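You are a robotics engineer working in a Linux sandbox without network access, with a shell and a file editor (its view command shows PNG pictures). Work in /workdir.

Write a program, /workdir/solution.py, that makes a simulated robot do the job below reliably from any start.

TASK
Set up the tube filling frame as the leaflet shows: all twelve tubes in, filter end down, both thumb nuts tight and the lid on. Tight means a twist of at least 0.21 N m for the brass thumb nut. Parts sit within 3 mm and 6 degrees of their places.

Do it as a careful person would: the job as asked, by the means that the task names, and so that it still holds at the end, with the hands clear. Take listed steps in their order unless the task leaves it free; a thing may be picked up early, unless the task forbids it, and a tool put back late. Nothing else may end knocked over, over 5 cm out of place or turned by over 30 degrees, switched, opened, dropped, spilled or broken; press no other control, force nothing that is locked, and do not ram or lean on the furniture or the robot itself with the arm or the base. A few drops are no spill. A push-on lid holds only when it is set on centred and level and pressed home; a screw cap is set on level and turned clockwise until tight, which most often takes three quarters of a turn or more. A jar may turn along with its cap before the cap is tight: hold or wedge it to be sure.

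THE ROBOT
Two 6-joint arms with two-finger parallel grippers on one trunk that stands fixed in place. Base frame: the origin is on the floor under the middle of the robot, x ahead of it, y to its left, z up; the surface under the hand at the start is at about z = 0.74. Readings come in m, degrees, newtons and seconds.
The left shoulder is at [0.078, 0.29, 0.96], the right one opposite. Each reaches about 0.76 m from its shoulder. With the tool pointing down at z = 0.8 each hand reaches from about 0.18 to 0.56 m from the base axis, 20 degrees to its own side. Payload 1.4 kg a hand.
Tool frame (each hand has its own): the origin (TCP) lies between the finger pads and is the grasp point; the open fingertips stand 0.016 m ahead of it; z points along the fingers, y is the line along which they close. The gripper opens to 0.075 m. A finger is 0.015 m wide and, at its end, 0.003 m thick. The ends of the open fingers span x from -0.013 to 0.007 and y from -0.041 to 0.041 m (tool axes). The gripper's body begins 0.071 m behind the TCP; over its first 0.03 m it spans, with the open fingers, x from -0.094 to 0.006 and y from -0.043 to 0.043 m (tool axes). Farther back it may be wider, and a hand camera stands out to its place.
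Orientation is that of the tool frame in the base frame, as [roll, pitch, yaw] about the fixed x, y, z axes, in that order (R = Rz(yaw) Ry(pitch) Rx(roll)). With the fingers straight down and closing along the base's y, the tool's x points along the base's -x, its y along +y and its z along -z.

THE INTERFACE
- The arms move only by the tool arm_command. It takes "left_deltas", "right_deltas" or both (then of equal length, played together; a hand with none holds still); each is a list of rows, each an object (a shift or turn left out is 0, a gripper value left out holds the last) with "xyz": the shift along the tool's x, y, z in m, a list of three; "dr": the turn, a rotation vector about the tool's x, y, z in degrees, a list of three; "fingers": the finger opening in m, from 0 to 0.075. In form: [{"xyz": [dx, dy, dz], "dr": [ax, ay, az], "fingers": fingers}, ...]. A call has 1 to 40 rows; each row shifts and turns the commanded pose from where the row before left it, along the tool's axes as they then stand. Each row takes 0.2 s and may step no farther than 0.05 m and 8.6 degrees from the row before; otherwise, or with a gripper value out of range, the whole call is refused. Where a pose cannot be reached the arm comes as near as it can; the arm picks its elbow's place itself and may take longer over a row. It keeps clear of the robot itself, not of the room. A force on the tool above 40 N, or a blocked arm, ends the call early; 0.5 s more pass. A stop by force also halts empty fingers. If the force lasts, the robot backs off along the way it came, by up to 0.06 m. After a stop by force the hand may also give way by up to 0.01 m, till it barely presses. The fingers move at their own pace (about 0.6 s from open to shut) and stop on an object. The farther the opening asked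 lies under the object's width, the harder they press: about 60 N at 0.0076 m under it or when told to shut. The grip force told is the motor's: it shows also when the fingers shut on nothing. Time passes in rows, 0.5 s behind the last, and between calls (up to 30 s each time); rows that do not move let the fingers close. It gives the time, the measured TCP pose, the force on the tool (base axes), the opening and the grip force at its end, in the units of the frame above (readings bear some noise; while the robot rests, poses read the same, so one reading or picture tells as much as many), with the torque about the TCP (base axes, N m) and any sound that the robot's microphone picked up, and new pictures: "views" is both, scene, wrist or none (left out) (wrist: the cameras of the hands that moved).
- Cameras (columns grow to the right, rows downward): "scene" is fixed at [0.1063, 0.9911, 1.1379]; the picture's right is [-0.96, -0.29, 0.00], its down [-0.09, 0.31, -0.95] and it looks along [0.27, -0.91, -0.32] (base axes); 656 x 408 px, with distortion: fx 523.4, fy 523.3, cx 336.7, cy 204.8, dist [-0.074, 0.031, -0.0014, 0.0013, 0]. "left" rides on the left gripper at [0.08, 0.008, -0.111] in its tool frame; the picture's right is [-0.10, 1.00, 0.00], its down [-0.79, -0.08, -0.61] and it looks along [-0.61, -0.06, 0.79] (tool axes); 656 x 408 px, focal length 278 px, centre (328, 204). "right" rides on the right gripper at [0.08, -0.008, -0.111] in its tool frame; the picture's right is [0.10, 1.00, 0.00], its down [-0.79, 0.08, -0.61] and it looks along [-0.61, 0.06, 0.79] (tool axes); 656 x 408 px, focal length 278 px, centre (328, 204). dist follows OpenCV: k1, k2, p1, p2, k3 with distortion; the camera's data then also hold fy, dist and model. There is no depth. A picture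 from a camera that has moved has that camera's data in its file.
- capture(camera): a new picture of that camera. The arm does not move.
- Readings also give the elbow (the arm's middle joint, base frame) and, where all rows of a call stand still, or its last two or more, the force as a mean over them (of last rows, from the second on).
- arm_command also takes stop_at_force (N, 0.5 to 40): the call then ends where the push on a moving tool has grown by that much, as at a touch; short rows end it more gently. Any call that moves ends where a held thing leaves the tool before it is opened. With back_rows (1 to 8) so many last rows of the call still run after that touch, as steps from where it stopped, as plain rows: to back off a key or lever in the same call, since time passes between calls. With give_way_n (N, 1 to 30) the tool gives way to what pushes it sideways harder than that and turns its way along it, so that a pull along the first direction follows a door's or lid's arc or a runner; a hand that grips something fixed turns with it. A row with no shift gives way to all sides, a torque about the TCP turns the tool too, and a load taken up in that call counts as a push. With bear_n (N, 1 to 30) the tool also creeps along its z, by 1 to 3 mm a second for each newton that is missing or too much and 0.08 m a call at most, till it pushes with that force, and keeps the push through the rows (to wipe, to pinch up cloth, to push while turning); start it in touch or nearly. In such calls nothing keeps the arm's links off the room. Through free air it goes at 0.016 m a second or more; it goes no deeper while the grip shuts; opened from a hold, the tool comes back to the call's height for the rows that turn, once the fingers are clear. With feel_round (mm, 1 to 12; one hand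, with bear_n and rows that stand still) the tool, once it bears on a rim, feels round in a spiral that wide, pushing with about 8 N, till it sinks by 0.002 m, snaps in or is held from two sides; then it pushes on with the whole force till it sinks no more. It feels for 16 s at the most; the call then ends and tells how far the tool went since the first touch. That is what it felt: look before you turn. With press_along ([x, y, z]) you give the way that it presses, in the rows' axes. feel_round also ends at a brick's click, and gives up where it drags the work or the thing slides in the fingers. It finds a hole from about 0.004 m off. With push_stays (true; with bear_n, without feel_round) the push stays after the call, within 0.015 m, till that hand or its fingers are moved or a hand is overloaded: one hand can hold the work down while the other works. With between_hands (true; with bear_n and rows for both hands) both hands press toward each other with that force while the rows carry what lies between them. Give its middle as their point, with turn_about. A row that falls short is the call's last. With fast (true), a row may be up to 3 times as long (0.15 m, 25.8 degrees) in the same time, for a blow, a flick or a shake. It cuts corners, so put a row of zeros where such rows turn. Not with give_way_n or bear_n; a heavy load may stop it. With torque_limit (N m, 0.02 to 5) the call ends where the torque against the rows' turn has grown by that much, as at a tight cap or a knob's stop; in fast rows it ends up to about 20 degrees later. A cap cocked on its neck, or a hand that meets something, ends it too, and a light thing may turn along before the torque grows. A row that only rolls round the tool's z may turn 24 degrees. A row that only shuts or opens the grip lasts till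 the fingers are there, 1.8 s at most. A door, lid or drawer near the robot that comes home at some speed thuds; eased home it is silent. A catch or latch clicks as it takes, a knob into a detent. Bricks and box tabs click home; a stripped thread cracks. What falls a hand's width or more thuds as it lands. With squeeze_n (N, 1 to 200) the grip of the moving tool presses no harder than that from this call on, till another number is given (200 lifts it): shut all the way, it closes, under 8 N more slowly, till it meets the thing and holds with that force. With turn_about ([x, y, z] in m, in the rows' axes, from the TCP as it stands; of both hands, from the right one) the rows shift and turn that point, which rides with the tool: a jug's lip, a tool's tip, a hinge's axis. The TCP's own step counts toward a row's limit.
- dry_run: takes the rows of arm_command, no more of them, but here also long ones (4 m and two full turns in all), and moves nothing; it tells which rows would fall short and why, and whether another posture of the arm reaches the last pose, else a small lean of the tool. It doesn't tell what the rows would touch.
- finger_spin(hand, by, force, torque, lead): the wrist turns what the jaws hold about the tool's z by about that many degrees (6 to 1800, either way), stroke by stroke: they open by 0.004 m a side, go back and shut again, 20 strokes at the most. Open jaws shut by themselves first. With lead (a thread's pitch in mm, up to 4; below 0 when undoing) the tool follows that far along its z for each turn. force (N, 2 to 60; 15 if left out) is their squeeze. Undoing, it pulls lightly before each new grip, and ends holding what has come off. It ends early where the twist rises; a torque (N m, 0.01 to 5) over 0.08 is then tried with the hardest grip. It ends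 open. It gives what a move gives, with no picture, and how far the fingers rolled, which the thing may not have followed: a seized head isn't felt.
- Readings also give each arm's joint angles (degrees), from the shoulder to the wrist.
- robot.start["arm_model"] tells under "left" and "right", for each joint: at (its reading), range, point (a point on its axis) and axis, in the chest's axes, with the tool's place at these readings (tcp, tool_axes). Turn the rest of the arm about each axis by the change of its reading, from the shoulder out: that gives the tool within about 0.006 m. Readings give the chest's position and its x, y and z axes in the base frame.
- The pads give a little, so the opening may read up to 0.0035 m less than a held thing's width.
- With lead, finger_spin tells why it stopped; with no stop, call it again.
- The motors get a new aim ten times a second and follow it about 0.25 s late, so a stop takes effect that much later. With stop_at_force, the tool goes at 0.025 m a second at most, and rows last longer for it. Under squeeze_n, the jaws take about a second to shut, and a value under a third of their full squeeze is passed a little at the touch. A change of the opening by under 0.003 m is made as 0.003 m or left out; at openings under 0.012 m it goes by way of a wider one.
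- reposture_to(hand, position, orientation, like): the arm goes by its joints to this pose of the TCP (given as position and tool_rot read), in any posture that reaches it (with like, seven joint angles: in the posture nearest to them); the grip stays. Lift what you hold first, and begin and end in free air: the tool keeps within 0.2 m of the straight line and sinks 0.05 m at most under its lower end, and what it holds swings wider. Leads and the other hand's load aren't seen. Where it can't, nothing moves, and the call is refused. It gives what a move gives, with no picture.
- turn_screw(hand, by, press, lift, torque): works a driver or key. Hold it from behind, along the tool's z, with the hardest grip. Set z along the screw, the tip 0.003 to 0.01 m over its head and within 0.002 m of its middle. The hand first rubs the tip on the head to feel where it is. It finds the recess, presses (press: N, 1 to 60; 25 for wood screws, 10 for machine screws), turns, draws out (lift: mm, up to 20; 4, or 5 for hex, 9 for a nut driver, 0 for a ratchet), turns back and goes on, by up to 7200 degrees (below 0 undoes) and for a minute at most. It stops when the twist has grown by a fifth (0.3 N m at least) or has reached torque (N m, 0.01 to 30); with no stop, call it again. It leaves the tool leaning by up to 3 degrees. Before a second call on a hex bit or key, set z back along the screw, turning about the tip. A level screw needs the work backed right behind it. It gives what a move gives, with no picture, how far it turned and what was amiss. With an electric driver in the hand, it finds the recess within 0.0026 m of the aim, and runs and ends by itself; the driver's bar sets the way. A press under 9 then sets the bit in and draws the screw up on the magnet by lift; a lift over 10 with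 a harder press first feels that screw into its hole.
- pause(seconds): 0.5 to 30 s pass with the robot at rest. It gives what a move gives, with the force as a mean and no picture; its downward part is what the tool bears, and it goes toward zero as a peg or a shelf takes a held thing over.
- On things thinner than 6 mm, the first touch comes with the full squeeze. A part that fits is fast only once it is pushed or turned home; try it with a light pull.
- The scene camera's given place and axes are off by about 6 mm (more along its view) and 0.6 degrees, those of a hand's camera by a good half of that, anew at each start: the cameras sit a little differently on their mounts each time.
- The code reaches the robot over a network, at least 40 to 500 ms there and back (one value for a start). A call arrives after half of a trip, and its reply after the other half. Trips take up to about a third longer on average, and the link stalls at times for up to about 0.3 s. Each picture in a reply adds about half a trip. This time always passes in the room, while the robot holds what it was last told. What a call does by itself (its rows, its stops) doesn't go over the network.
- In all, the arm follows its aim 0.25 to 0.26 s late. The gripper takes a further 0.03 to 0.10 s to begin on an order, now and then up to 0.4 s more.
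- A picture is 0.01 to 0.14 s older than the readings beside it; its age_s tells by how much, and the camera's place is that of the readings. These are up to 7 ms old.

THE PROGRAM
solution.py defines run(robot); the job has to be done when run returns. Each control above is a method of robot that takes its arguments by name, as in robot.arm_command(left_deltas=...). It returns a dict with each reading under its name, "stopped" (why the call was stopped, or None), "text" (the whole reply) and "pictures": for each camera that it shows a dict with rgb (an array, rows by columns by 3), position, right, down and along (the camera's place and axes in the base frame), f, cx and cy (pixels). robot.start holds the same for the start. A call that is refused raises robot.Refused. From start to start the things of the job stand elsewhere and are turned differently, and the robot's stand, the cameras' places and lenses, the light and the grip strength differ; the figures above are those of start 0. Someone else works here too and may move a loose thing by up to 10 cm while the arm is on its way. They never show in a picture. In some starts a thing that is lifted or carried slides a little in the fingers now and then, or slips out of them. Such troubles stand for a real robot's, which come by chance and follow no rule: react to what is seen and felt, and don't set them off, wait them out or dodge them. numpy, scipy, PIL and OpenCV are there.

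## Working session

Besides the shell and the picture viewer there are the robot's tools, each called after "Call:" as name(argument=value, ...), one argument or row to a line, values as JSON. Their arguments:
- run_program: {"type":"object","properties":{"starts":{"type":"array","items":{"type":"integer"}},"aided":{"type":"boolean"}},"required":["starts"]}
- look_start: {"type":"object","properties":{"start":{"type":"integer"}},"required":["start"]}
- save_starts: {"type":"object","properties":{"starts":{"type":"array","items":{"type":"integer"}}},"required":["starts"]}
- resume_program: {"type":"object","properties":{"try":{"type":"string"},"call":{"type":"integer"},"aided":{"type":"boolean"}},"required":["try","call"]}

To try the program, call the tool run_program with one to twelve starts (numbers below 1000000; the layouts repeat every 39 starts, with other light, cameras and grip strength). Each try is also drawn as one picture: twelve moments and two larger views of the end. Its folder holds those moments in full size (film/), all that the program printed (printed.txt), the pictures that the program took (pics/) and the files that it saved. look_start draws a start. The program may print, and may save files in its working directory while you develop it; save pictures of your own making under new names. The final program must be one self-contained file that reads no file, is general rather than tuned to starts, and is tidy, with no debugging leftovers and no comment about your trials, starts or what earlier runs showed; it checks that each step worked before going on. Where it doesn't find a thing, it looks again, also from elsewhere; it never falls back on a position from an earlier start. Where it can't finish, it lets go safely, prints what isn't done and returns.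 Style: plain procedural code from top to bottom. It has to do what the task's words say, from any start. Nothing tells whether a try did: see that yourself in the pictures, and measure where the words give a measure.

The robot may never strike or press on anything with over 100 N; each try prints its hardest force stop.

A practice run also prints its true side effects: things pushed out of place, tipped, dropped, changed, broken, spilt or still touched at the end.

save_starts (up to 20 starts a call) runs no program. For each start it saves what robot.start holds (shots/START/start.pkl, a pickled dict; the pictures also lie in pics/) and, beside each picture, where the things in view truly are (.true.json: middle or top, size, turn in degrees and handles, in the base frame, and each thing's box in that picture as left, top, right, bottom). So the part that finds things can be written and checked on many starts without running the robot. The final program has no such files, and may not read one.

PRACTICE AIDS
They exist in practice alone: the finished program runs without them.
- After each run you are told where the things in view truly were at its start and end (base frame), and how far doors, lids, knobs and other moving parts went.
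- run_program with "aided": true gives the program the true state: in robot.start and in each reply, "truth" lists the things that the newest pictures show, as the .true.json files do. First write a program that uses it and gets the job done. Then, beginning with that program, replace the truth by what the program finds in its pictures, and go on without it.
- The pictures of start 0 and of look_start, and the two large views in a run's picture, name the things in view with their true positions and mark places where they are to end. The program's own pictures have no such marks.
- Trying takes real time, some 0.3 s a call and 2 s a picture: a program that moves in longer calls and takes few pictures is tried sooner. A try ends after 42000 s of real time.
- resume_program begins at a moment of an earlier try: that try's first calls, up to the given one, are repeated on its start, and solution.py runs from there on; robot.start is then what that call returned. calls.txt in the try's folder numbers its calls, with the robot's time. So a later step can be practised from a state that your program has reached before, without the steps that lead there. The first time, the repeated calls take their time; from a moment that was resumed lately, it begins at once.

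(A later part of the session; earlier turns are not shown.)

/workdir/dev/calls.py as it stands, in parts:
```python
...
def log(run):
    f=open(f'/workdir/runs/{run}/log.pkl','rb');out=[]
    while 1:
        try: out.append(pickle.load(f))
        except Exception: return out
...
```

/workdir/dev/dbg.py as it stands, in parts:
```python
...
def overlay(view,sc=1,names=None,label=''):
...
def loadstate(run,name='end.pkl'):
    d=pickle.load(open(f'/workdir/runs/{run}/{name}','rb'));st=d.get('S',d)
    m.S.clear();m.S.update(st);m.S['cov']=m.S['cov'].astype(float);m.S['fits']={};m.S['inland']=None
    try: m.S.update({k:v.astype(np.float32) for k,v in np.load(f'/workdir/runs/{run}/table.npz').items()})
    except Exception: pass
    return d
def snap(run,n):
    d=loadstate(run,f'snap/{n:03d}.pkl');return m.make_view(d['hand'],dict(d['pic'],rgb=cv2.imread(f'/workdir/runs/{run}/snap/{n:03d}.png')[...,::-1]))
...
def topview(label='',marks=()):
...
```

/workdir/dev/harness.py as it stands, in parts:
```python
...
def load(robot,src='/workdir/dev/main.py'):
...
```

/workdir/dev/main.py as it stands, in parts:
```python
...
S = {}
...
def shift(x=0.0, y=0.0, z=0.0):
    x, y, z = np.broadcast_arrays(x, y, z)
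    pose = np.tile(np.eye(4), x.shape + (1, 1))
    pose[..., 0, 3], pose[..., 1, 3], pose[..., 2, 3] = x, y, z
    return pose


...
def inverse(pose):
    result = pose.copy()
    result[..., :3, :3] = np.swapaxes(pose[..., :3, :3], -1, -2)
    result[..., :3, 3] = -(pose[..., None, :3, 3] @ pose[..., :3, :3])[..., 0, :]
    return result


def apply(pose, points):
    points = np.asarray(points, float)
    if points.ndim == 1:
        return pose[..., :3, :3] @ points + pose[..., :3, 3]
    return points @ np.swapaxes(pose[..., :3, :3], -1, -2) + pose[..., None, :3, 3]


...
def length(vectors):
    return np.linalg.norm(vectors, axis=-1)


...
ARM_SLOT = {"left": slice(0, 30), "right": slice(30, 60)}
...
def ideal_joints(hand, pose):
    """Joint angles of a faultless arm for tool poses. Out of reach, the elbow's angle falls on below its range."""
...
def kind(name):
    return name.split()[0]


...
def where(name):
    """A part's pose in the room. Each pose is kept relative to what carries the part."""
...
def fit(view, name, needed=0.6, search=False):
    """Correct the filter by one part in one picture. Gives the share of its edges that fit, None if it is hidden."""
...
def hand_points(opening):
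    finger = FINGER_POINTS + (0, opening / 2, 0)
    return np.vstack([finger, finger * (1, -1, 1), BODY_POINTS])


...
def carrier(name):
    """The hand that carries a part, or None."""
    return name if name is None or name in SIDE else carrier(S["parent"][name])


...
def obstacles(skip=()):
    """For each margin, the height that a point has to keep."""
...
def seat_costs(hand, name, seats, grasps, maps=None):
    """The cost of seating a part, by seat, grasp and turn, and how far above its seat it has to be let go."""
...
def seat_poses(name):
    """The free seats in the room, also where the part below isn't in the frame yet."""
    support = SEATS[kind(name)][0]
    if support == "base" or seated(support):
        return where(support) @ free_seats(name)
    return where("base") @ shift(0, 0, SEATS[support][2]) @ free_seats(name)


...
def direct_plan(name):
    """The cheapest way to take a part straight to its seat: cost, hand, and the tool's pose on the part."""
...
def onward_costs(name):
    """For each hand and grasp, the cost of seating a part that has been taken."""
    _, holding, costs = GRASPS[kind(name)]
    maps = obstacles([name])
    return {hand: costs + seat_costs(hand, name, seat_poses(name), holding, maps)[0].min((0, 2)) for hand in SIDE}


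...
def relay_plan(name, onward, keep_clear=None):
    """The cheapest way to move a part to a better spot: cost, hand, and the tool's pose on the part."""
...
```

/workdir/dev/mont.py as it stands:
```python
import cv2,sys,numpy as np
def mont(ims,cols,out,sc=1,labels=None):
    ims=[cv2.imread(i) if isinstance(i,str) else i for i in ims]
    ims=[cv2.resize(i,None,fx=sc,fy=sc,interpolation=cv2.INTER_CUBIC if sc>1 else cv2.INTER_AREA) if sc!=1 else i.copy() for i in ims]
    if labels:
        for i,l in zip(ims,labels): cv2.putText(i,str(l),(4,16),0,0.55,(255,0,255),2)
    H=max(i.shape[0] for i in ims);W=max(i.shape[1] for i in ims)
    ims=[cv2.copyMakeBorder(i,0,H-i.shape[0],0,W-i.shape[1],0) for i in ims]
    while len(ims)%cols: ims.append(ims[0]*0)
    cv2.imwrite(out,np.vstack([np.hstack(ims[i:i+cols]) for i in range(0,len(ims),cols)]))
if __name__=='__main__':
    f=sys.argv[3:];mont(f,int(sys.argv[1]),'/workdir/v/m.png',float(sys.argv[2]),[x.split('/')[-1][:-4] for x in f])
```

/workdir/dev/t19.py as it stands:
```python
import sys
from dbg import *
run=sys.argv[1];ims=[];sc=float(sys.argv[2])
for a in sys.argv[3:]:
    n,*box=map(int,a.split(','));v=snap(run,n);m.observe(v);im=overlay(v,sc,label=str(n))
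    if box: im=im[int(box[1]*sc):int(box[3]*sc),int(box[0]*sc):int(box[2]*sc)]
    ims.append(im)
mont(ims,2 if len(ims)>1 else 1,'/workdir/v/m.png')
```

View /workdir/v/m.png

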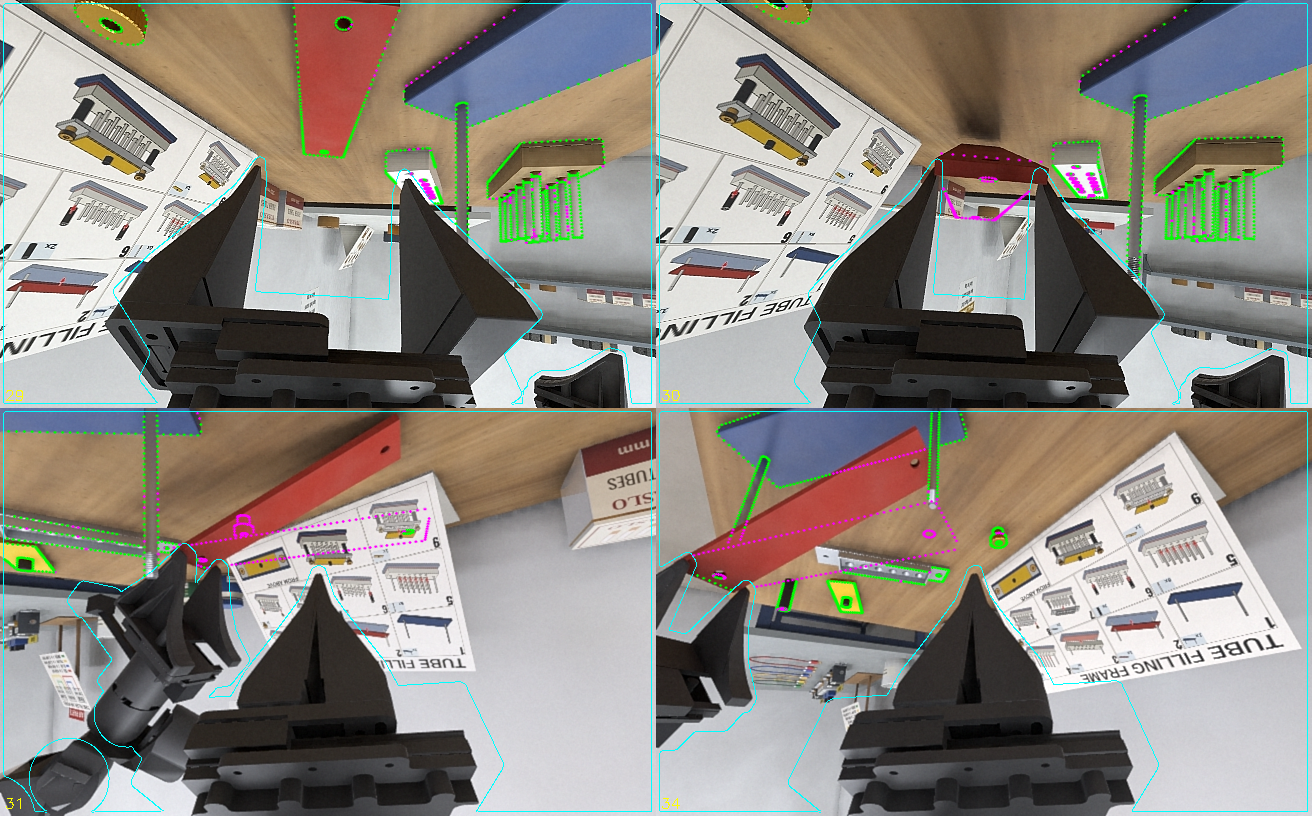

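```bash
cd /workdir/dev; cat > t36.py <<'EOF'
from dbg import *
loadstate('035_start211');S=m.S
n='pad';h='left';hold=m.inverse(S['pose'][n])
print('hold',hold[:3,3],m.Rotation.from_matrix(hold[:3,:3]).as_euler('xyz',degrees=True))
print('lowest',m.apply(hold,m.hand_points(75))[:,2].min(), m.apply(hold,m.hand_points(53))[:,2].min())
c,d=m.seat_costs(h,n,m.seat_poses(n),hold[None],m.obstacles());print(c,d)
print(m.onward_costs(n))
a=topview('211')
loadstate('035_start211','ck/32.pkl');print(m.direct_plan('pad')[:2]);print(m.relay_plan('pad',m.onward_costs('pad'))[:2])
mont([a,topview()],2,'/workdir/v/m.png')
EOF
python3 t36.py; cat calls.py; python3 calls.py 035_start211 33 46
```

```text
hold [48.17 -0.11 15.03] [-179.93   44.58   -0.33]
lowest -1.319561829099154 -1.309493205693503
[[[76.05 21.36]]] [[[ 0 12]]]
{'left': array([41.99,  1.  ,  1.67,  2.6 ,  3.3 , 21.8 , 22.12,  2.44,  1.44,  1.82,  2.3 ,  2.73,  4.19, 22.97,  2.13,  1.92,  3.63, 22.96, 23.23, 23.63, 24.84,  4.48,  4.28,
        4.53,  4.62, 24.47, 25.22, 23.05]), 'right': array([57.11, 62.6 , 70.13, 65.33, 58.69, 52.49, 47.6 , 64.97, 70.8 , 64.58, 58.75, 53.33, 48.63, 47.25, 69.84, 64.32, 59.12, 54.32, 49.52, 48.96, 47.4 , 65.01, 60.15,
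       55.71, 51.44, 50.45, 49.1 , 47.67])}
(np.float64(24.409098539818864), 'left')
(np.float64(5.215863294047636), 'left')
"""python3 calls.py RUN FROM TO: per call true tool pose estimate is not stored; prints readings"""
import sys,pickle,numpy as np
np.set_printoptions(precision=1,suppress=True,linewidth=200)
def log(run):
    f=open(f'/workdir/runs/{run}/log.pkl','rb');out=[]
    while 1:
        try: out.append(pickle.load(f))
        except Exception: return out
if __name__=='__main__':
  for e in log(sys.argv[1]):
    if int(sys.argv[2])<=e['n']<=int(sys.argv[3]):
        a,r=e['args'],e['reply'];hs=[h for h in('left','right') if h+'_deltas' in a] or [a.get('camera') or a.get('hand')];h=hs[0];rows=a.get(h+'_deltas',[])
        if h+'_position' not in r: continue
        print(e['n'],h[0],len(rows),{k:v for k,v in a.items() if 'deltas' not in k and v!='none'} or '',np.array(r[h+'_position'])*1000-(0,0,740),np.array(r[h+'_tool_rot']).round(),'F',r[h+'_contact_force'],'T',r[h+'_torque'],'o%.1f'%(r[h+'_opening']*1000),r[h+'_finger_force'],(r['stopped'] or '')[:40])
33 l 16 {'views': 'wrist'} [598.9 509.4 101.3] [180.  44. 139.] F [8.3, 5.1, -1.2] T [0.03, 0.06, 0.06] o74.9 0.1 
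34 l 12  [604.2 512.1  39.4] [176.  45. 136.] F [0.6, -0.7, 3.4] T [0.01, 0.07, 0.05] o74.9 0.1 
35 l 1  [604.4 513.3  36.6] [176.  45. 136.] F [0.7, -1.1, 1.2] T [0.0, 0.05, 0.07] o74.9 0.0 
36 l 1  [602.5 512.2  35.3] [177.  45. 137.] F [6.2, 4.2, -0.9] T [0.06, 0.06, 0.07] o74.9 0.0 
37 l 7  [603.  512.8  26.3] [177.  44. 137.] F [0.0, 0.4, 0.7] T [-0.03, 0.01, 0.03] o74.9 0.1 
38 l 6 {'squeeze_n': 200} [603.8 513.2  26. ] [178.  45. 137.] F [-7.2, -4.8, 2.3] T [0.01, -0.01, 0.0] o0.0 38.7 
39 l 4  [603.9 513.4  26.9] [178.  45. 137.] F [-0.7, -2.4, 0.8] T [0.01, 0.01, -0.01] o74.9 0.0 
40 l 8  [595.6 508.5 104.4] [178.  45. 137.] F [7.6, 4.2, -1.0] T [0.04, 0.0, 0.07] o74.9 0.0 
41 r 2  [ 230.1 -439.5  270.4] [-179.   -0.  145.] F [0.8, 1.3, -0.8] T [0.0, -0.05, -0.04] o0.0 0.0 
42 l 5 {'views': 'wrist'} [603.6 510.2 112.5] [177.  45. 137.] F [-6.7, -4.3, 0.0] T [-0.01, -0.08, -0.02] o74.9 0.0 
43 l 10  [604.9 513.8  35.7] [178.  44. 137.] F [-2.5, -1.2, 2.2] T [-0.05, 0.06, 0.05] o74.9 0.0 
44 l 7  [604.1 513.4  21.3] [178.  44. 136.] F [2.5, 0.4, 1.1] T [0.03, 0.06, -0.02] o74.9 0.0 
45 l 6 {'squeeze_n': 200} [604.9 513.6  20. ] [178.  45. 137.] F [-8.3, -5.4, 0.1] T [0.04, -0.02, -0.04] o52.8 55.1 
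46 l 5  [606.6 515.   38.2] [177.  45. 136.] F [2.8, 1.7, -2.3] T [0.12, 0.05, 0.0] o52.8 54.8 
```

View /workdir/v/m.png

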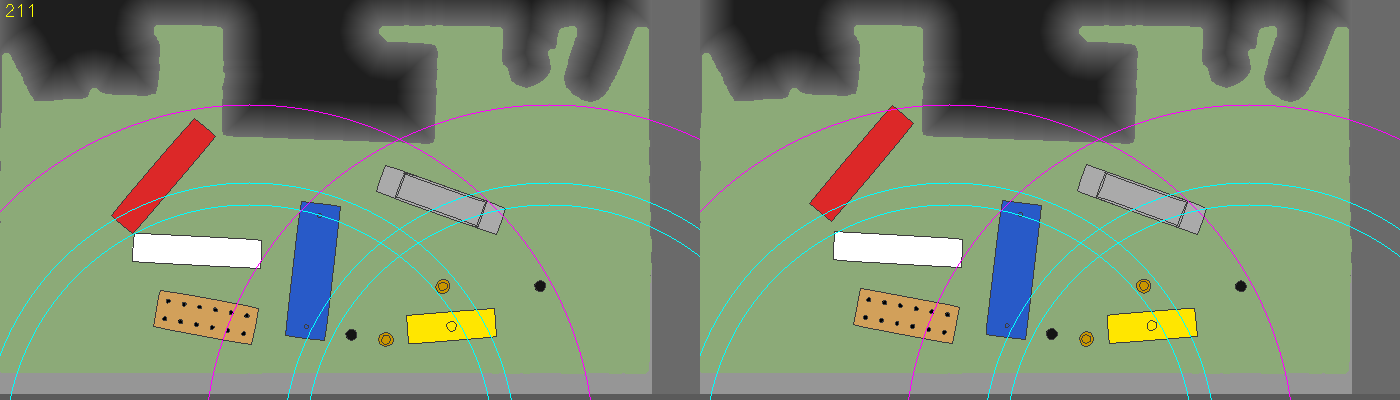

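```bash
cd /workdir/dev; grep -n "^c\(8[6-9]\|9[0-9]\|10[0-9]\) " ../runs/035_start202/trace.txt | cut -c1-150 | head -24; grep "^c\(28[1-9]\|29[0-9]\|3[01][0-9]\|32[0-5]\) " ../runs/035_start202/trace.txt | cut -c1-150;  python3 t19.py 035_start202 1 100 101 102 103 104 105
```

```text
39:c88 p27 t216    grip left pad
40:c89 p27 t218     = None open 52.6 grip 56.1 F [3.8, 1.2, 4.3] T [0.02, 0.14, -0.09]
41:c91 p27 t222      ! stopped in row 7 (left hand): the held thing left the tool; the commanded pose is now the measured one
42:c91 p27 t222    RAISE stopped in row 7 (left hand): the held thing left the tool; the comman
43:c91 p27 t222   PRINT Trying again: stopped in row 7 (left hand): the he
44:c91 p27 t222   recover
45:c91 p27 t222    forget pad
46:c93 p27 t224   search pad
47:c94 p28 t226     see l 14 bad:  
48:c95 p29 t231     see l 2 bad:  
49:c95 p29 t231    detect (,) pad <0,0,0> [592.8 274.1] 170
50:c95 p29 t231     = 1.0
51:c95 p29 t231   pick left pad <47,-0,19>
52:c96 p30 t235     see l 11 bad:  
53:c99 p30 t240    grip left pad
54:c100 p30 t242     = None open 52.6 grip 56.0 F [1.6, 0.6, 3.7] T [0.1, -0.12, -0.04]
55:c102 p31 t246     see l 12 bad:   held pad ok [589.  288.5  91.6]
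56:c102 p31 t246   put_in_frame left pad
57:c103 p32 t251     see l 8 bad:   held pad ok [455.9 -27.7 176.7]
58:c103 p32 t251    watch_over left pad <0,0,16>
59:c104 p33 t256      see r 10 bad: block t4 t8  held pad ok [455.8 -27.3 176.3]
60:c105 p33 t258    thread left pad <0,0,16>
c281 p99 t534      see r 3 bad:  
c281 p99 t534  persist advance tray
c281 p99 t534   tow_or_clear tray ((112,[-1.  0.],#17)) ()
c281 p99 t534    tow tray 112 [-1.  0.] #17
c283 p100 t542      see r 1 bad:  
c291 p100 t551     haul right [-195.    0.] (-3.0,0.0,-3) 0
c302 p100 t570      = None open 0.0 G 22.2 F [-5.0, -1.3, 4.8] T [0.04, -0.03, 0.06]
c304 p101 t574      see r 8 bad:  
c304 p101 t574   pick right tray <1,-0,19>
c305 p102 t577    detect ({}) tray <0,0,0> [ 582.2 -314.7] 130
c305 p102 t577     = 0
c305 p102 t577    detect ({}) nut 1 <0,0,0> [ 602.6 -178.6] 130
c305 p102 t577     = 0
c305 p102 t577     see r 0 bad: nut1 tray 
c305 p102 t577    locate tray
c306 p103 t581      see r 8 bad:  
c313 p103 t592    grip right tray
c315 p103 t600     RAISE the fingers met 0 mm instead of the tray
c315 p103 t600   PRINT Trying again: the fingers met 0 mm instead of the 
c315 p103 t600   recover
c317 p103 t604   locate nut 1
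c319 p104 t606    detect ({}) tray <0,0,0> [ 582.5 -314.7] 130
c319 p104 t606     = 0
c319 p104 t606    detect ({}) nut 1 <0,0,0> [ 602.8 -178.5] 130
c319 p104 t606     = 0
c319 p104 t606     see r 0 bad: nut1 tray 
c320 p105 t610     see r 6 bad:  
c320 p105 t610   pick right tray <1,-0,19>
c321 p106 t612     see r 2 bad:  
c324 p106 t618    grip right tray
c325 p106 t620     = None open 55.8 grip 56.2 F [-7.7, -0.5, 1.5] T [0.01, -0.18, 0.08]
```

View /workdir/v/m.png

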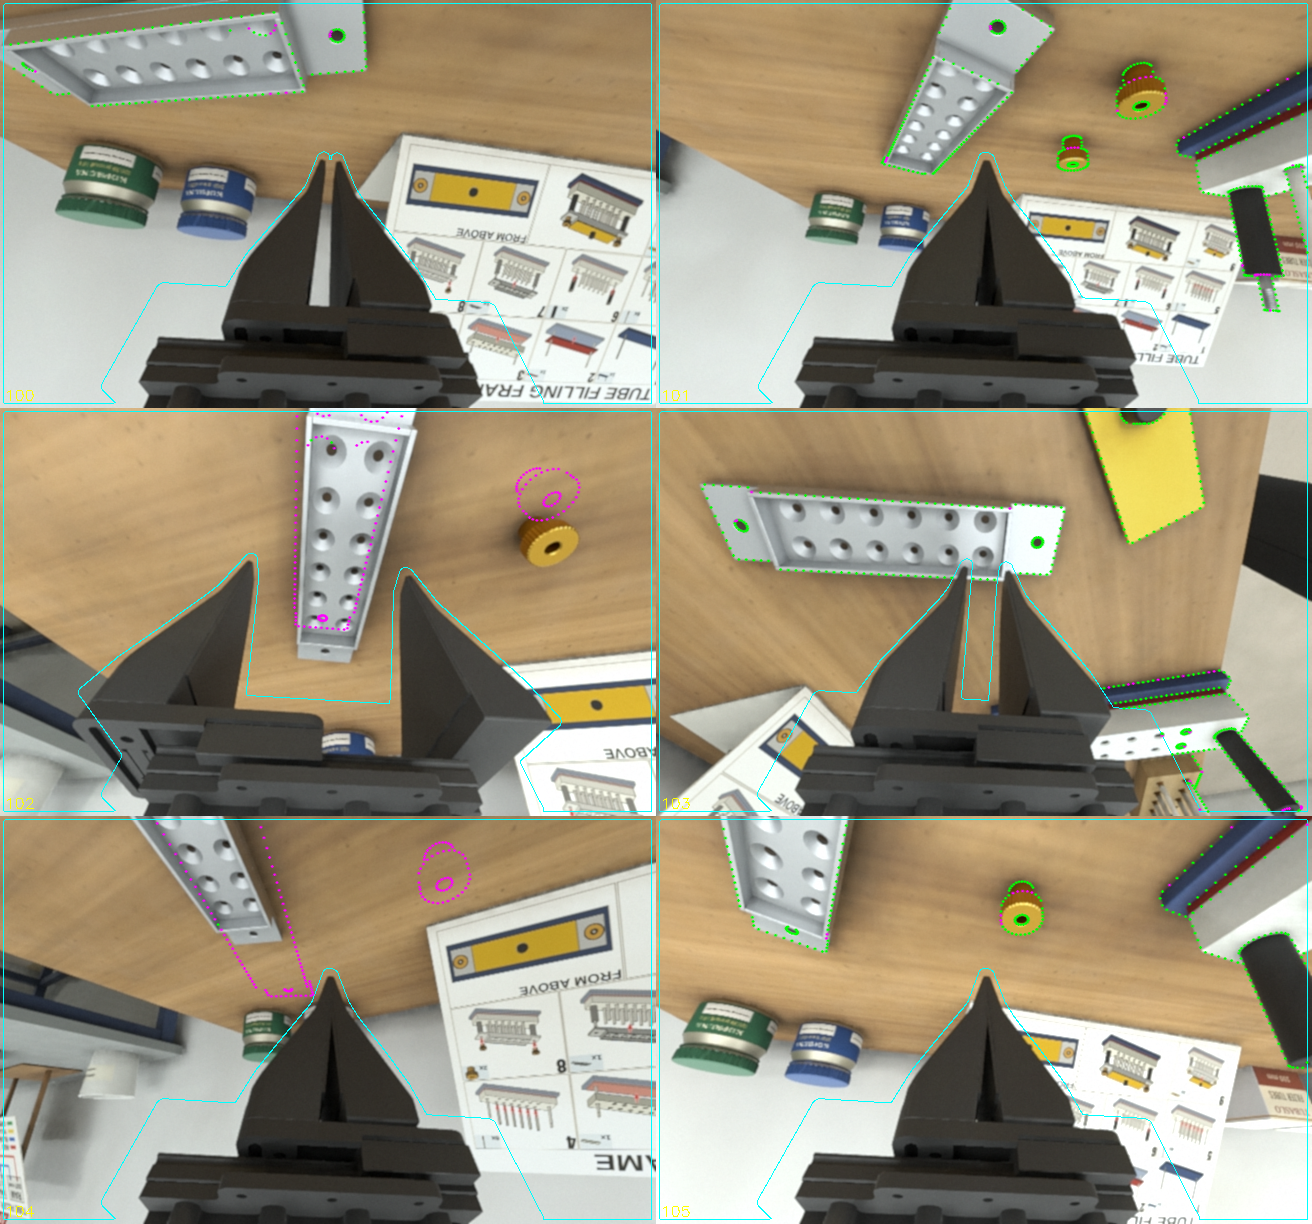

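```bash
cd /workdir/dev; python3 calls.py 035_start202 303 321; cat > t37.py <<'EOF'
import sys
from dbg import *
from calls import log
for e in log(sys.argv[1]):
    if int(sys.argv[2])<=e['n']<=int(sys.argv[3]):
        r=e['reply'];h=sys.argv[4]
        if h+'_position' not in r: continue
        P=m.shift(*(1000*np.array(r[h+'_position'])-(0,0,740)));P[:3,:3]=m.Rotation.from_euler('xyz',r[h+'_tool_rot'],degrees=True).as_matrix()
        print(e['n'],r[h+'_joint angles'],np.degrees(m.ideal_joints(h,P)).round(1),'aim',np.degrees(e['aim'][h]).round(1))
EOF
python3 t37.py 035_start202 303 321 right; python3 -c "
import pickle
for n in (102,104,105):print(pickle.load(open(f'/workdir/runs/035_start202/snap/{n}.pkl','rb'))['pic'])"
```

```text
303 r 7  [ 484.4 -270.1   58.6] [179.  41. 180.] F [-1.0, -1.0, -2.7] T [0.01, -0.05, 0.02] o0.0 23.1 
304 r 7 {'views': 'wrist'} [ 485.9 -269.6  123.1] [ 179.   41. -180.] F [0.0, 0.5, -3.7] T [0.02, -0.07, 0.03] o0.0 22.4 
305 r 9 {'views': 'wrist'} [ 578.5 -315.8  113.6] [177.  14. 156.] F [-8.6, 1.3, 0.0] T [0.01, -0.02, 0.03] o74.9 0.0 
306 r 16 {'views': 'wrist'} [ 526.4 -295.1  114.1] [-177.    0. -115.] F [-1.2, 0.5, -1.5] T [-0.04, -0.01, -0.02] o18.0 0.1 
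307 r 23  [ 593.8 -316.    41.8] [176.  14. 156.] F [-7.3, 0.7, 0.5] T [0.07, 0.02, 0.03] o0.0 0.1 
308 r 1  [ 595.4 -316.8   44.3] [176.  15. 156.] F [-5.1, 0.2, -0.2] T [0.01, 0.02, 0.04] o0.0 0.1 
309 r 1  [ 589.5 -316.    39.8] [177.  14. 156.] F [9.9, -0.5, -1.4] T [0.01, 0.07, 0.04] o0.0 0.1 
310 r 1  [ 596.5 -316.7   43.4] [176.  15. 156.] F [-7.5, 0.4, 1.6] T [0.06, -0.01, 0.02] o0.0 0.0 
311 r 1  [ 588.6 -316.7   38.8] [177.  14. 156.] F [9.0, -0.3, -2.1] T [0.04, 0.03, 0.06] o0.0 0.1 
312 r 1  [ 596.6 -316.4   44.1] [176.  15. 156.] F [-9.6, 1.2, -0.2] T [0.04, -0.04, 0.06] o0.0 0.1 
313 r 7  [ 587.3 -316.3   29.9] [177.  13. 157.] F [-8.5, 0.9, 7.2] T [-0.03, 0.02, -0.03] o0.0 0.1 
314 r 6 {'squeeze_n': 200} [ 587.3 -316.3   29.9] [177.  13. 157.] F [-8.5, 0.5, 8.3] T [0.01, 0.04, -0.03] o0.0 0.1 
315 r 4  [ 587.9 -316.8   29.9] [177.  13. 157.] F [-3.7, -0.3, 7.0] T [0.21, -0.04, 0.04] o39.2 0.0 
316 l 2  [556.6 219.3 270.4] [-175.   44.  154.] F [-1.1, -0.5, 0.6] T [0.0, 0.04, 0.06] o0.0 15.7 
317 r 8  [ 588.  -317.9  107. ] [177.  13. 157.] F [-8.0, -0.2, -3.8] T [0.04, -0.1, -0.01] o39.2 0.2 
318 r 2  [ 583.  -316.5  116.1] [177.  13. 157.] F [9.6, -1.3, -4.7] T [0.05, 0.06, 0.0] o39.2 0.1 
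319 r 7 {'views': 'wrist'} [ 573.2 -231.7  129.6] [174.  30. 144.] F [4.2, 0.1, 0.8] T [0.06, 0.09, 0.02] o0.0 40.5 
320 r 10 {'views': 'wrist'} [ 584.2 -199.1  123.7] [ 178.   32. -175.] F [-7.5, -1.3, 0.6] T [-0.04, 0.05, -0.01] o0.0 40.5 
321 r 9 {'views': 'wrist'} [ 578.7 -317.   115.8] [176.  14. 157.] F [-10.0, -0.2, -0.6] T [0.05, -0.05, 0.02] o74.9 0.1 
303 [4.2, 25.7, 0.0, 126.3, -12.6, 91.3, 3.2] [  4.2  25.7 126.3 -12.6   1.4   3.2] aim [  4.7  29.7 127.9 -17.7   1.2   3.7]
304 [4.4, 16.1, 0.0, 121.4, 1.7, 91.6, 3.2] [  4.4  16.1 121.4   1.6   1.6   3.2] aim [  4.7  25.4 126.3 -12.3   1.5   3.8]
305 [-2.8, 59.9, 0.0, 42.9, 63.3, 91.9, 20.3] [-2.8 59.8 43.  63.2  1.9 20.4] aim [  4.5  16.1 120.7   2.6   1.5   3.8]
306 [5.7, 50.6, 0.0, 60.7, 65.5, 91.3, -59.0] [  5.7  50.7  60.6  65.7   1.3 -59. ] aim [-2.7 60.2 42.4 64.1  1.8 20.8]
307 [-2.9, 67.1, 0.0, 45.2, 53.0, 91.6, 20.3] [-2.8 67.1 45.3 52.8  1.6 20.3] aim [  6.1  50.5  60.4  65.5   0.4 -59.1]
308 [-2.9, 67.0, 0.0, 44.9, 52.9, 91.6, 20.2] [-2.9 67.  45.  52.9  1.5 20.2] aim [-2.6 67.3 45.1 52.6  1.6 20.8]
309 [-2.8, 66.8, 0.0, 46.2, 52.9, 91.7, 20.3] [-2.9 66.7 46.4 52.9  1.6 20.2] aim [-2.7 66.7 45.6 52.6  1.6 20.8]
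310 [-2.9, 67.0, 0.0, 45.2, 52.4, 91.7, 20.3] [-2.9 67.  45.2 52.5  1.7 20.3] aim [-2.6 66.6 46.1 52.6  1.6 20.8]
311 [-2.9, 66.6, 0.0, 46.8, 52.7, 91.6, 20.3] [-3.  66.8 46.5 52.9  1.6 20.2] aim [-2.7 67.2 45.5 52.6  1.6 20.8]
312 [-2.9, 66.8, 0.0, 45.4, 52.4, 91.6, 20.3] [-2.9 66.8 45.5 52.3  1.6 20.3] aim [-2.6 66.4 46.6 52.6  1.6 20.8]
313 [-2.9, 67.6, 0.0, 46.8, 52.2, 91.7, 19.9] [-2.9 67.7 46.8 52.2  1.6 20. ] aim [-2.5 66.9 45.9 52.6  1.6 20.8]
314 [-2.9, 67.7, 0.0, 46.8, 52.2, 91.7, 19.9] [-2.9 67.7 46.8 52.2  1.6 20. ] aim [-2.5 68.2 47.4 51.2  1.7 19.8]
315 [-2.9, 67.8, 0.0, 46.4, 52.4, 91.8, 19.9] [-2.9 67.9 46.3 52.4  1.8 19.9] aim [-2.5 68.2 47.4 51.2  1.7 19.8]
316 [-2.9, 67.8, 0.0, 46.4, 52.4, 91.8, 19.9] [-2.9 67.9 46.3 52.4  1.8 19.9] aim [-2.5 68.2 47.4 51.2  1.7 19.8]
317 [-2.9, 66.5, 0.0, 31.4, 68.7, 91.9, 19.7] [-3.  66.4 31.6 68.6  1.9 19.7] aim [-2.5 68.2 47.4 51.2  1.7 19.8]
318 [-2.8, 63.9, 0.0, 34.5, 68.3, 91.9, 19.6] [-2.8 64.  34.3 68.4  1.8 19.5] aim [-2.6 66.6 30.8 69.6  1.8 19.6]
319 [9.8, 41.1, 0.0, 76.0, 36.2, 106.3, 40.2] [ 9.7 41.1 76.  36.2 16.3 40.2] aim [-2.6 63.1 35.2 67.7  1.8 19.6]
320 [10.8, 42.8, 0.0, 75.5, 29.7, 91.2, 5.3] [10.8 42.8 75.5 29.7  1.2  5.3] aim [10.  40.7 76.8 35.4 16.6 41. ]
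321 [-3.0, 59.3, 0.0, 43.5, 62.9, 91.5, 19.4] [-3.  59.2 43.6 62.7  1.5 19.4] aim [11.1 42.9 75.5 29.2  0.2  5. ]
{'position': array([ 0.4785, -0.286 ,  0.9421]), 'right': array([0.3006, 0.9533, 0.0307]), 'down': array([ 0.5836, -0.2093,  0.7846]), 'along': array([ 0.7544, -0.2179, -0.6192]), 'f': 277.6, 'cx': 328.0, 'cy': 204.0, 'age_s': 0.051}
{'position': array([ 0.4619, -0.174 ,  0.9238]), 'right': array([0.4678, 0.8825, 0.0486]), 'down': array([ 0.3022, -0.2114,  0.9295]), 'along': array([ 0.8306, -0.4202, -0.3655]), 'f': 277.6, 'cx': 328.0, 'cy': 204.0, 'age_s': 0.024}
{'position': array([ 0.46  , -0.2209,  0.9149]), 'right': array([-0.1826,  0.983 , -0.0191]), 'down': array([0.3366, 0.0809, 0.9382]), 'along': array([ 0.9237,  0.1649, -0.3457]), 'f': 277.6, 'cx': 328.0, 'cy': 204.0, 'age_s': 0.051}
```

```bash
cd /workdir/dev; cat > t38.py <<'EOF'
import sys
from dbg import *
run=sys.argv[1];ims=[]
for a in sys.argv[2:]:
    v=snap(run,int(a));ims.append(overlay(v,1,label=a));print(a,np.degrees(v['joints']),np.degrees(m.S['arms'][m.ARM_SLOT[v['hand']]][m.PLAY]))
mont(ims,2,'/workdir/v/m.png')
EOF
python3 t38.py 035_start202 102 106 104 105; python3 - <<'EOF'
from calls import log
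for e in log('035_start202'):
    if e['n'] in (305,319,321): print(e['n'],e['reply']['time_s'],[ (r['dr']) for r in e['args']['right_deltas']],e['reply']['text'][:300] if e['n']==305 else '')
    if e['n'] in (304,318,320): print(e['n'],e['reply']['time_s'])
EOF
```

```text
102 [-2.83 59.77 43.04 63.16  1.9  20.35] [-0. -0. -0. -0. -0. -0.]
106 [-3.01 59.23 43.59 62.73  1.47 19.37] [-0. -0. -0. -0. -0. -0.]
104 [ 9.73 41.12 75.99 36.24 16.3  40.18] [ 0.  0.  0.  0.  0. -0.]
105 [10.84 42.76 75.5  29.7   1.21  5.29] [ 0.  0.  0.  0.  0. -0.]
304 574.2
305 576.8 [[0.53683, 2.19657, 1.49143], [0.98347, 3.50953, 2.94544], [1.63281, 5.20294, 4.46664], [1.81982, 5.11793, 4.51245], [1.99909, 5.03442, 4.55053], [1.43307, 3.30296, 3.04657], [0.75086, 1.62645, 1.52026], [0.0, 0.0, 0.0], [0.0, 0.0, 0.0]] time_s: 576.8
left_position: [0.5564, 0.2194, 1.0103]
left_tool_rot: [-175.2, 44.4, 154.2]
left_contact_force: [-0.2, -0.5, -0.1]
left_mean force: [-0.16, -0.16, 0.05]
left_torque: [0.03, 0.05, 0.04]
left_opening: 0.0
left_finger_force: 16.1
left_joint angles: [4.2, 23.9, 0.0, 76.7, 38.5, 70.5, -16.
318 604.5
319 606.5 [[0.68657, -1.95948, 1.92932], [0.92608, -3.99621, 2.20778], [0.41359, -5.99364, 3.65472], [-0.30749, -3.88704, 2.6572], [-0.30673, -1.89102, 1.38814], [0.0, 0.0, 0.0], [0.0, 0.0, 0.0]] 
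320 609.5
321 612.1 [[1.48866, 1.87814, 2.65834], [1.30567, 2.28713, 3.43797], [1.95366, 3.36681, 5.20086], [1.95787, 3.30179, 5.25042], [1.95886, 3.24747, 5.29334], [1.31427, 2.14012, 3.55082], [0.67033, 1.06328, 1.78273], [0.0, 0.0, 0.0], [0.0, 0.0, 0.0]] 
```

View /workdir/v/m.png

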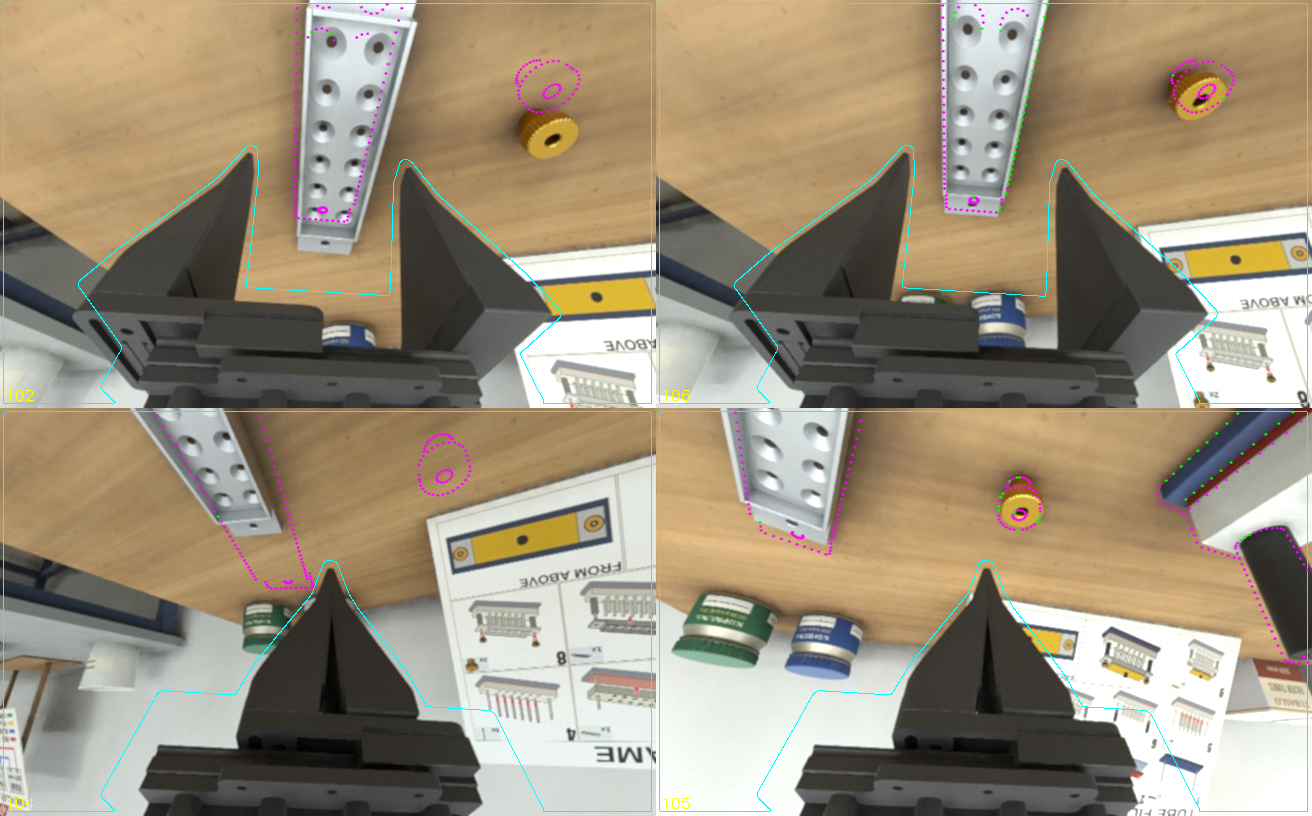

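```bash
cd /workdir/dev; cat > t39.py <<'EOF'
"""elbow error of each picture against the filter's prediction"""
import sys,glob
from dbg import *
from calls import log
run=sys.argv[1];L={e['n']:e for e in log(run)};N=len(glob.glob(f'/workdir/runs/{run}/snap/*.png'));out=[]
for n in range(17,N+1):
    v=snap(run,n);d=pickle.load(open(f'/workdir/runs/{run}/snap/{n:03d}.pkl','rb'));h=v['hand'];e=L[d['call']]
    i=np.arange(60)[m.ARM_SLOT[h]][m.PLAY][2];m.S['cov'][i,i]+=(3*m.DEG)**2;p0=m.S['arms'][i]
    names=sorted([x for x in m.S['pose'] if m.carrier(x) is None and m.kind(x)!='tube'],key=lambda x:m.length(m.where(x)[:3,3]-v['camera'][:3,3]))
    ok=sum((m.fit(v,x,.7) or 0)>=.7 for x in names)
    de=np.degrees(m.S['aim'][h]-e['aim'][h])
    out.append((n,e['call'][:3],len(e['args'].get(h+'_deltas',[])),ok,np.degrees(m.S['arms'][i]-p0),np.degrees(m.S['cov'][i,i]**.5),d['pic']['age_s'],de[2],np.degrees(v['joints'][2])))
for o in out:
    if abs(o[4])>.35 or o[3]==0: print('p%d %s rows %d ok %d err %.2f sd %.2f age %.3f delbow %.0f elbow %.0f'%o)
for c in('arm','cap'):
    x=np.array([o[4] for o in out if o[1]==c and o[3]]);print(c,len(x),np.percentile(abs(x),[50,75,90,97]))
EOF
python3 t39.py 035_start202 & python3 t39.py 035_start205 > /tmp/o2; wait; cat /tmp/o2
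```

```text
p17 arm rows 17 ok 8 err -0.37 sd 0.12 age 0.033 delbow -19 elbow 81
p48 arm rows 7 ok 0 err 0.00 sd 3.00 age 0.052 delbow -6 elbow 92
p89 cap rows 0 ok 2 err 0.57 sd 0.16 age 0.022 delbow 0 elbow 42
p94 cap rows 0 ok 1 err 0.44 sd 0.86 age 0.044 delbow 0 elbow 42
p102 arm rows 9 ok 2 err 4.09 sd 0.16 age 0.051 delbow -78 elbow 43
p103 arm rows 16 ok 7 err 0.44 sd 0.14 age 0.029 delbow 18 elbow 61
p104 arm rows 7 ok 0 err 0.00 sd 3.00 age 0.024 delbow 42 elbow 76
p106 arm rows 9 ok 2 err 0.44 sd 0.15 age 0.024 delbow -32 elbow 44
p107 arm rows 8 ok 1 err 0.70 sd 0.19 age 0.030 delbow -14 elbow 39
arm 78 [0.1 0.2 0.2 0.4]
cap 51 [0.1 0.1 0.2 0.3]
p23 arm rows 18 ok 1 err 0.65 sd 0.21 age 0.084 delbow -63 elbow 38
p25 arm rows 17 ok 3 err 0.53 sd 0.17 age 0.094 delbow -39 elbow 39
p26 arm rows 8 ok 1 err 0.47 sd 0.15 age 0.089 delbow -13 elbow 36
p27 arm rows 29 ok 3 err -0.42 sd 0.16 age 0.079 delbow 14 elbow 50
p36 arm rows 8 ok 0 err 0.00 sd 3.00 age 0.089 delbow -8 elbow 88
p46 arm rows 16 ok 6 err 0.44 sd 0.10 age 0.093 delbow 65 elbow 134
p47 arm rows 9 ok 6 err 0.39 sd 0.11 age 0.083 delbow -18 elbow 120
p116 arm rows 8 ok 0 err 0.00 sd 3.00 age 0.091 delbow -7 elbow 85
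p126 arm rows 8 ok 0 err 0.00 sd 3.00 age 0.066 delbow -7 elbow 106
arm 68 [0.1 0.1 0.2 0.5]
cap 48 [0.1 0.1 0.1 0.2]
```

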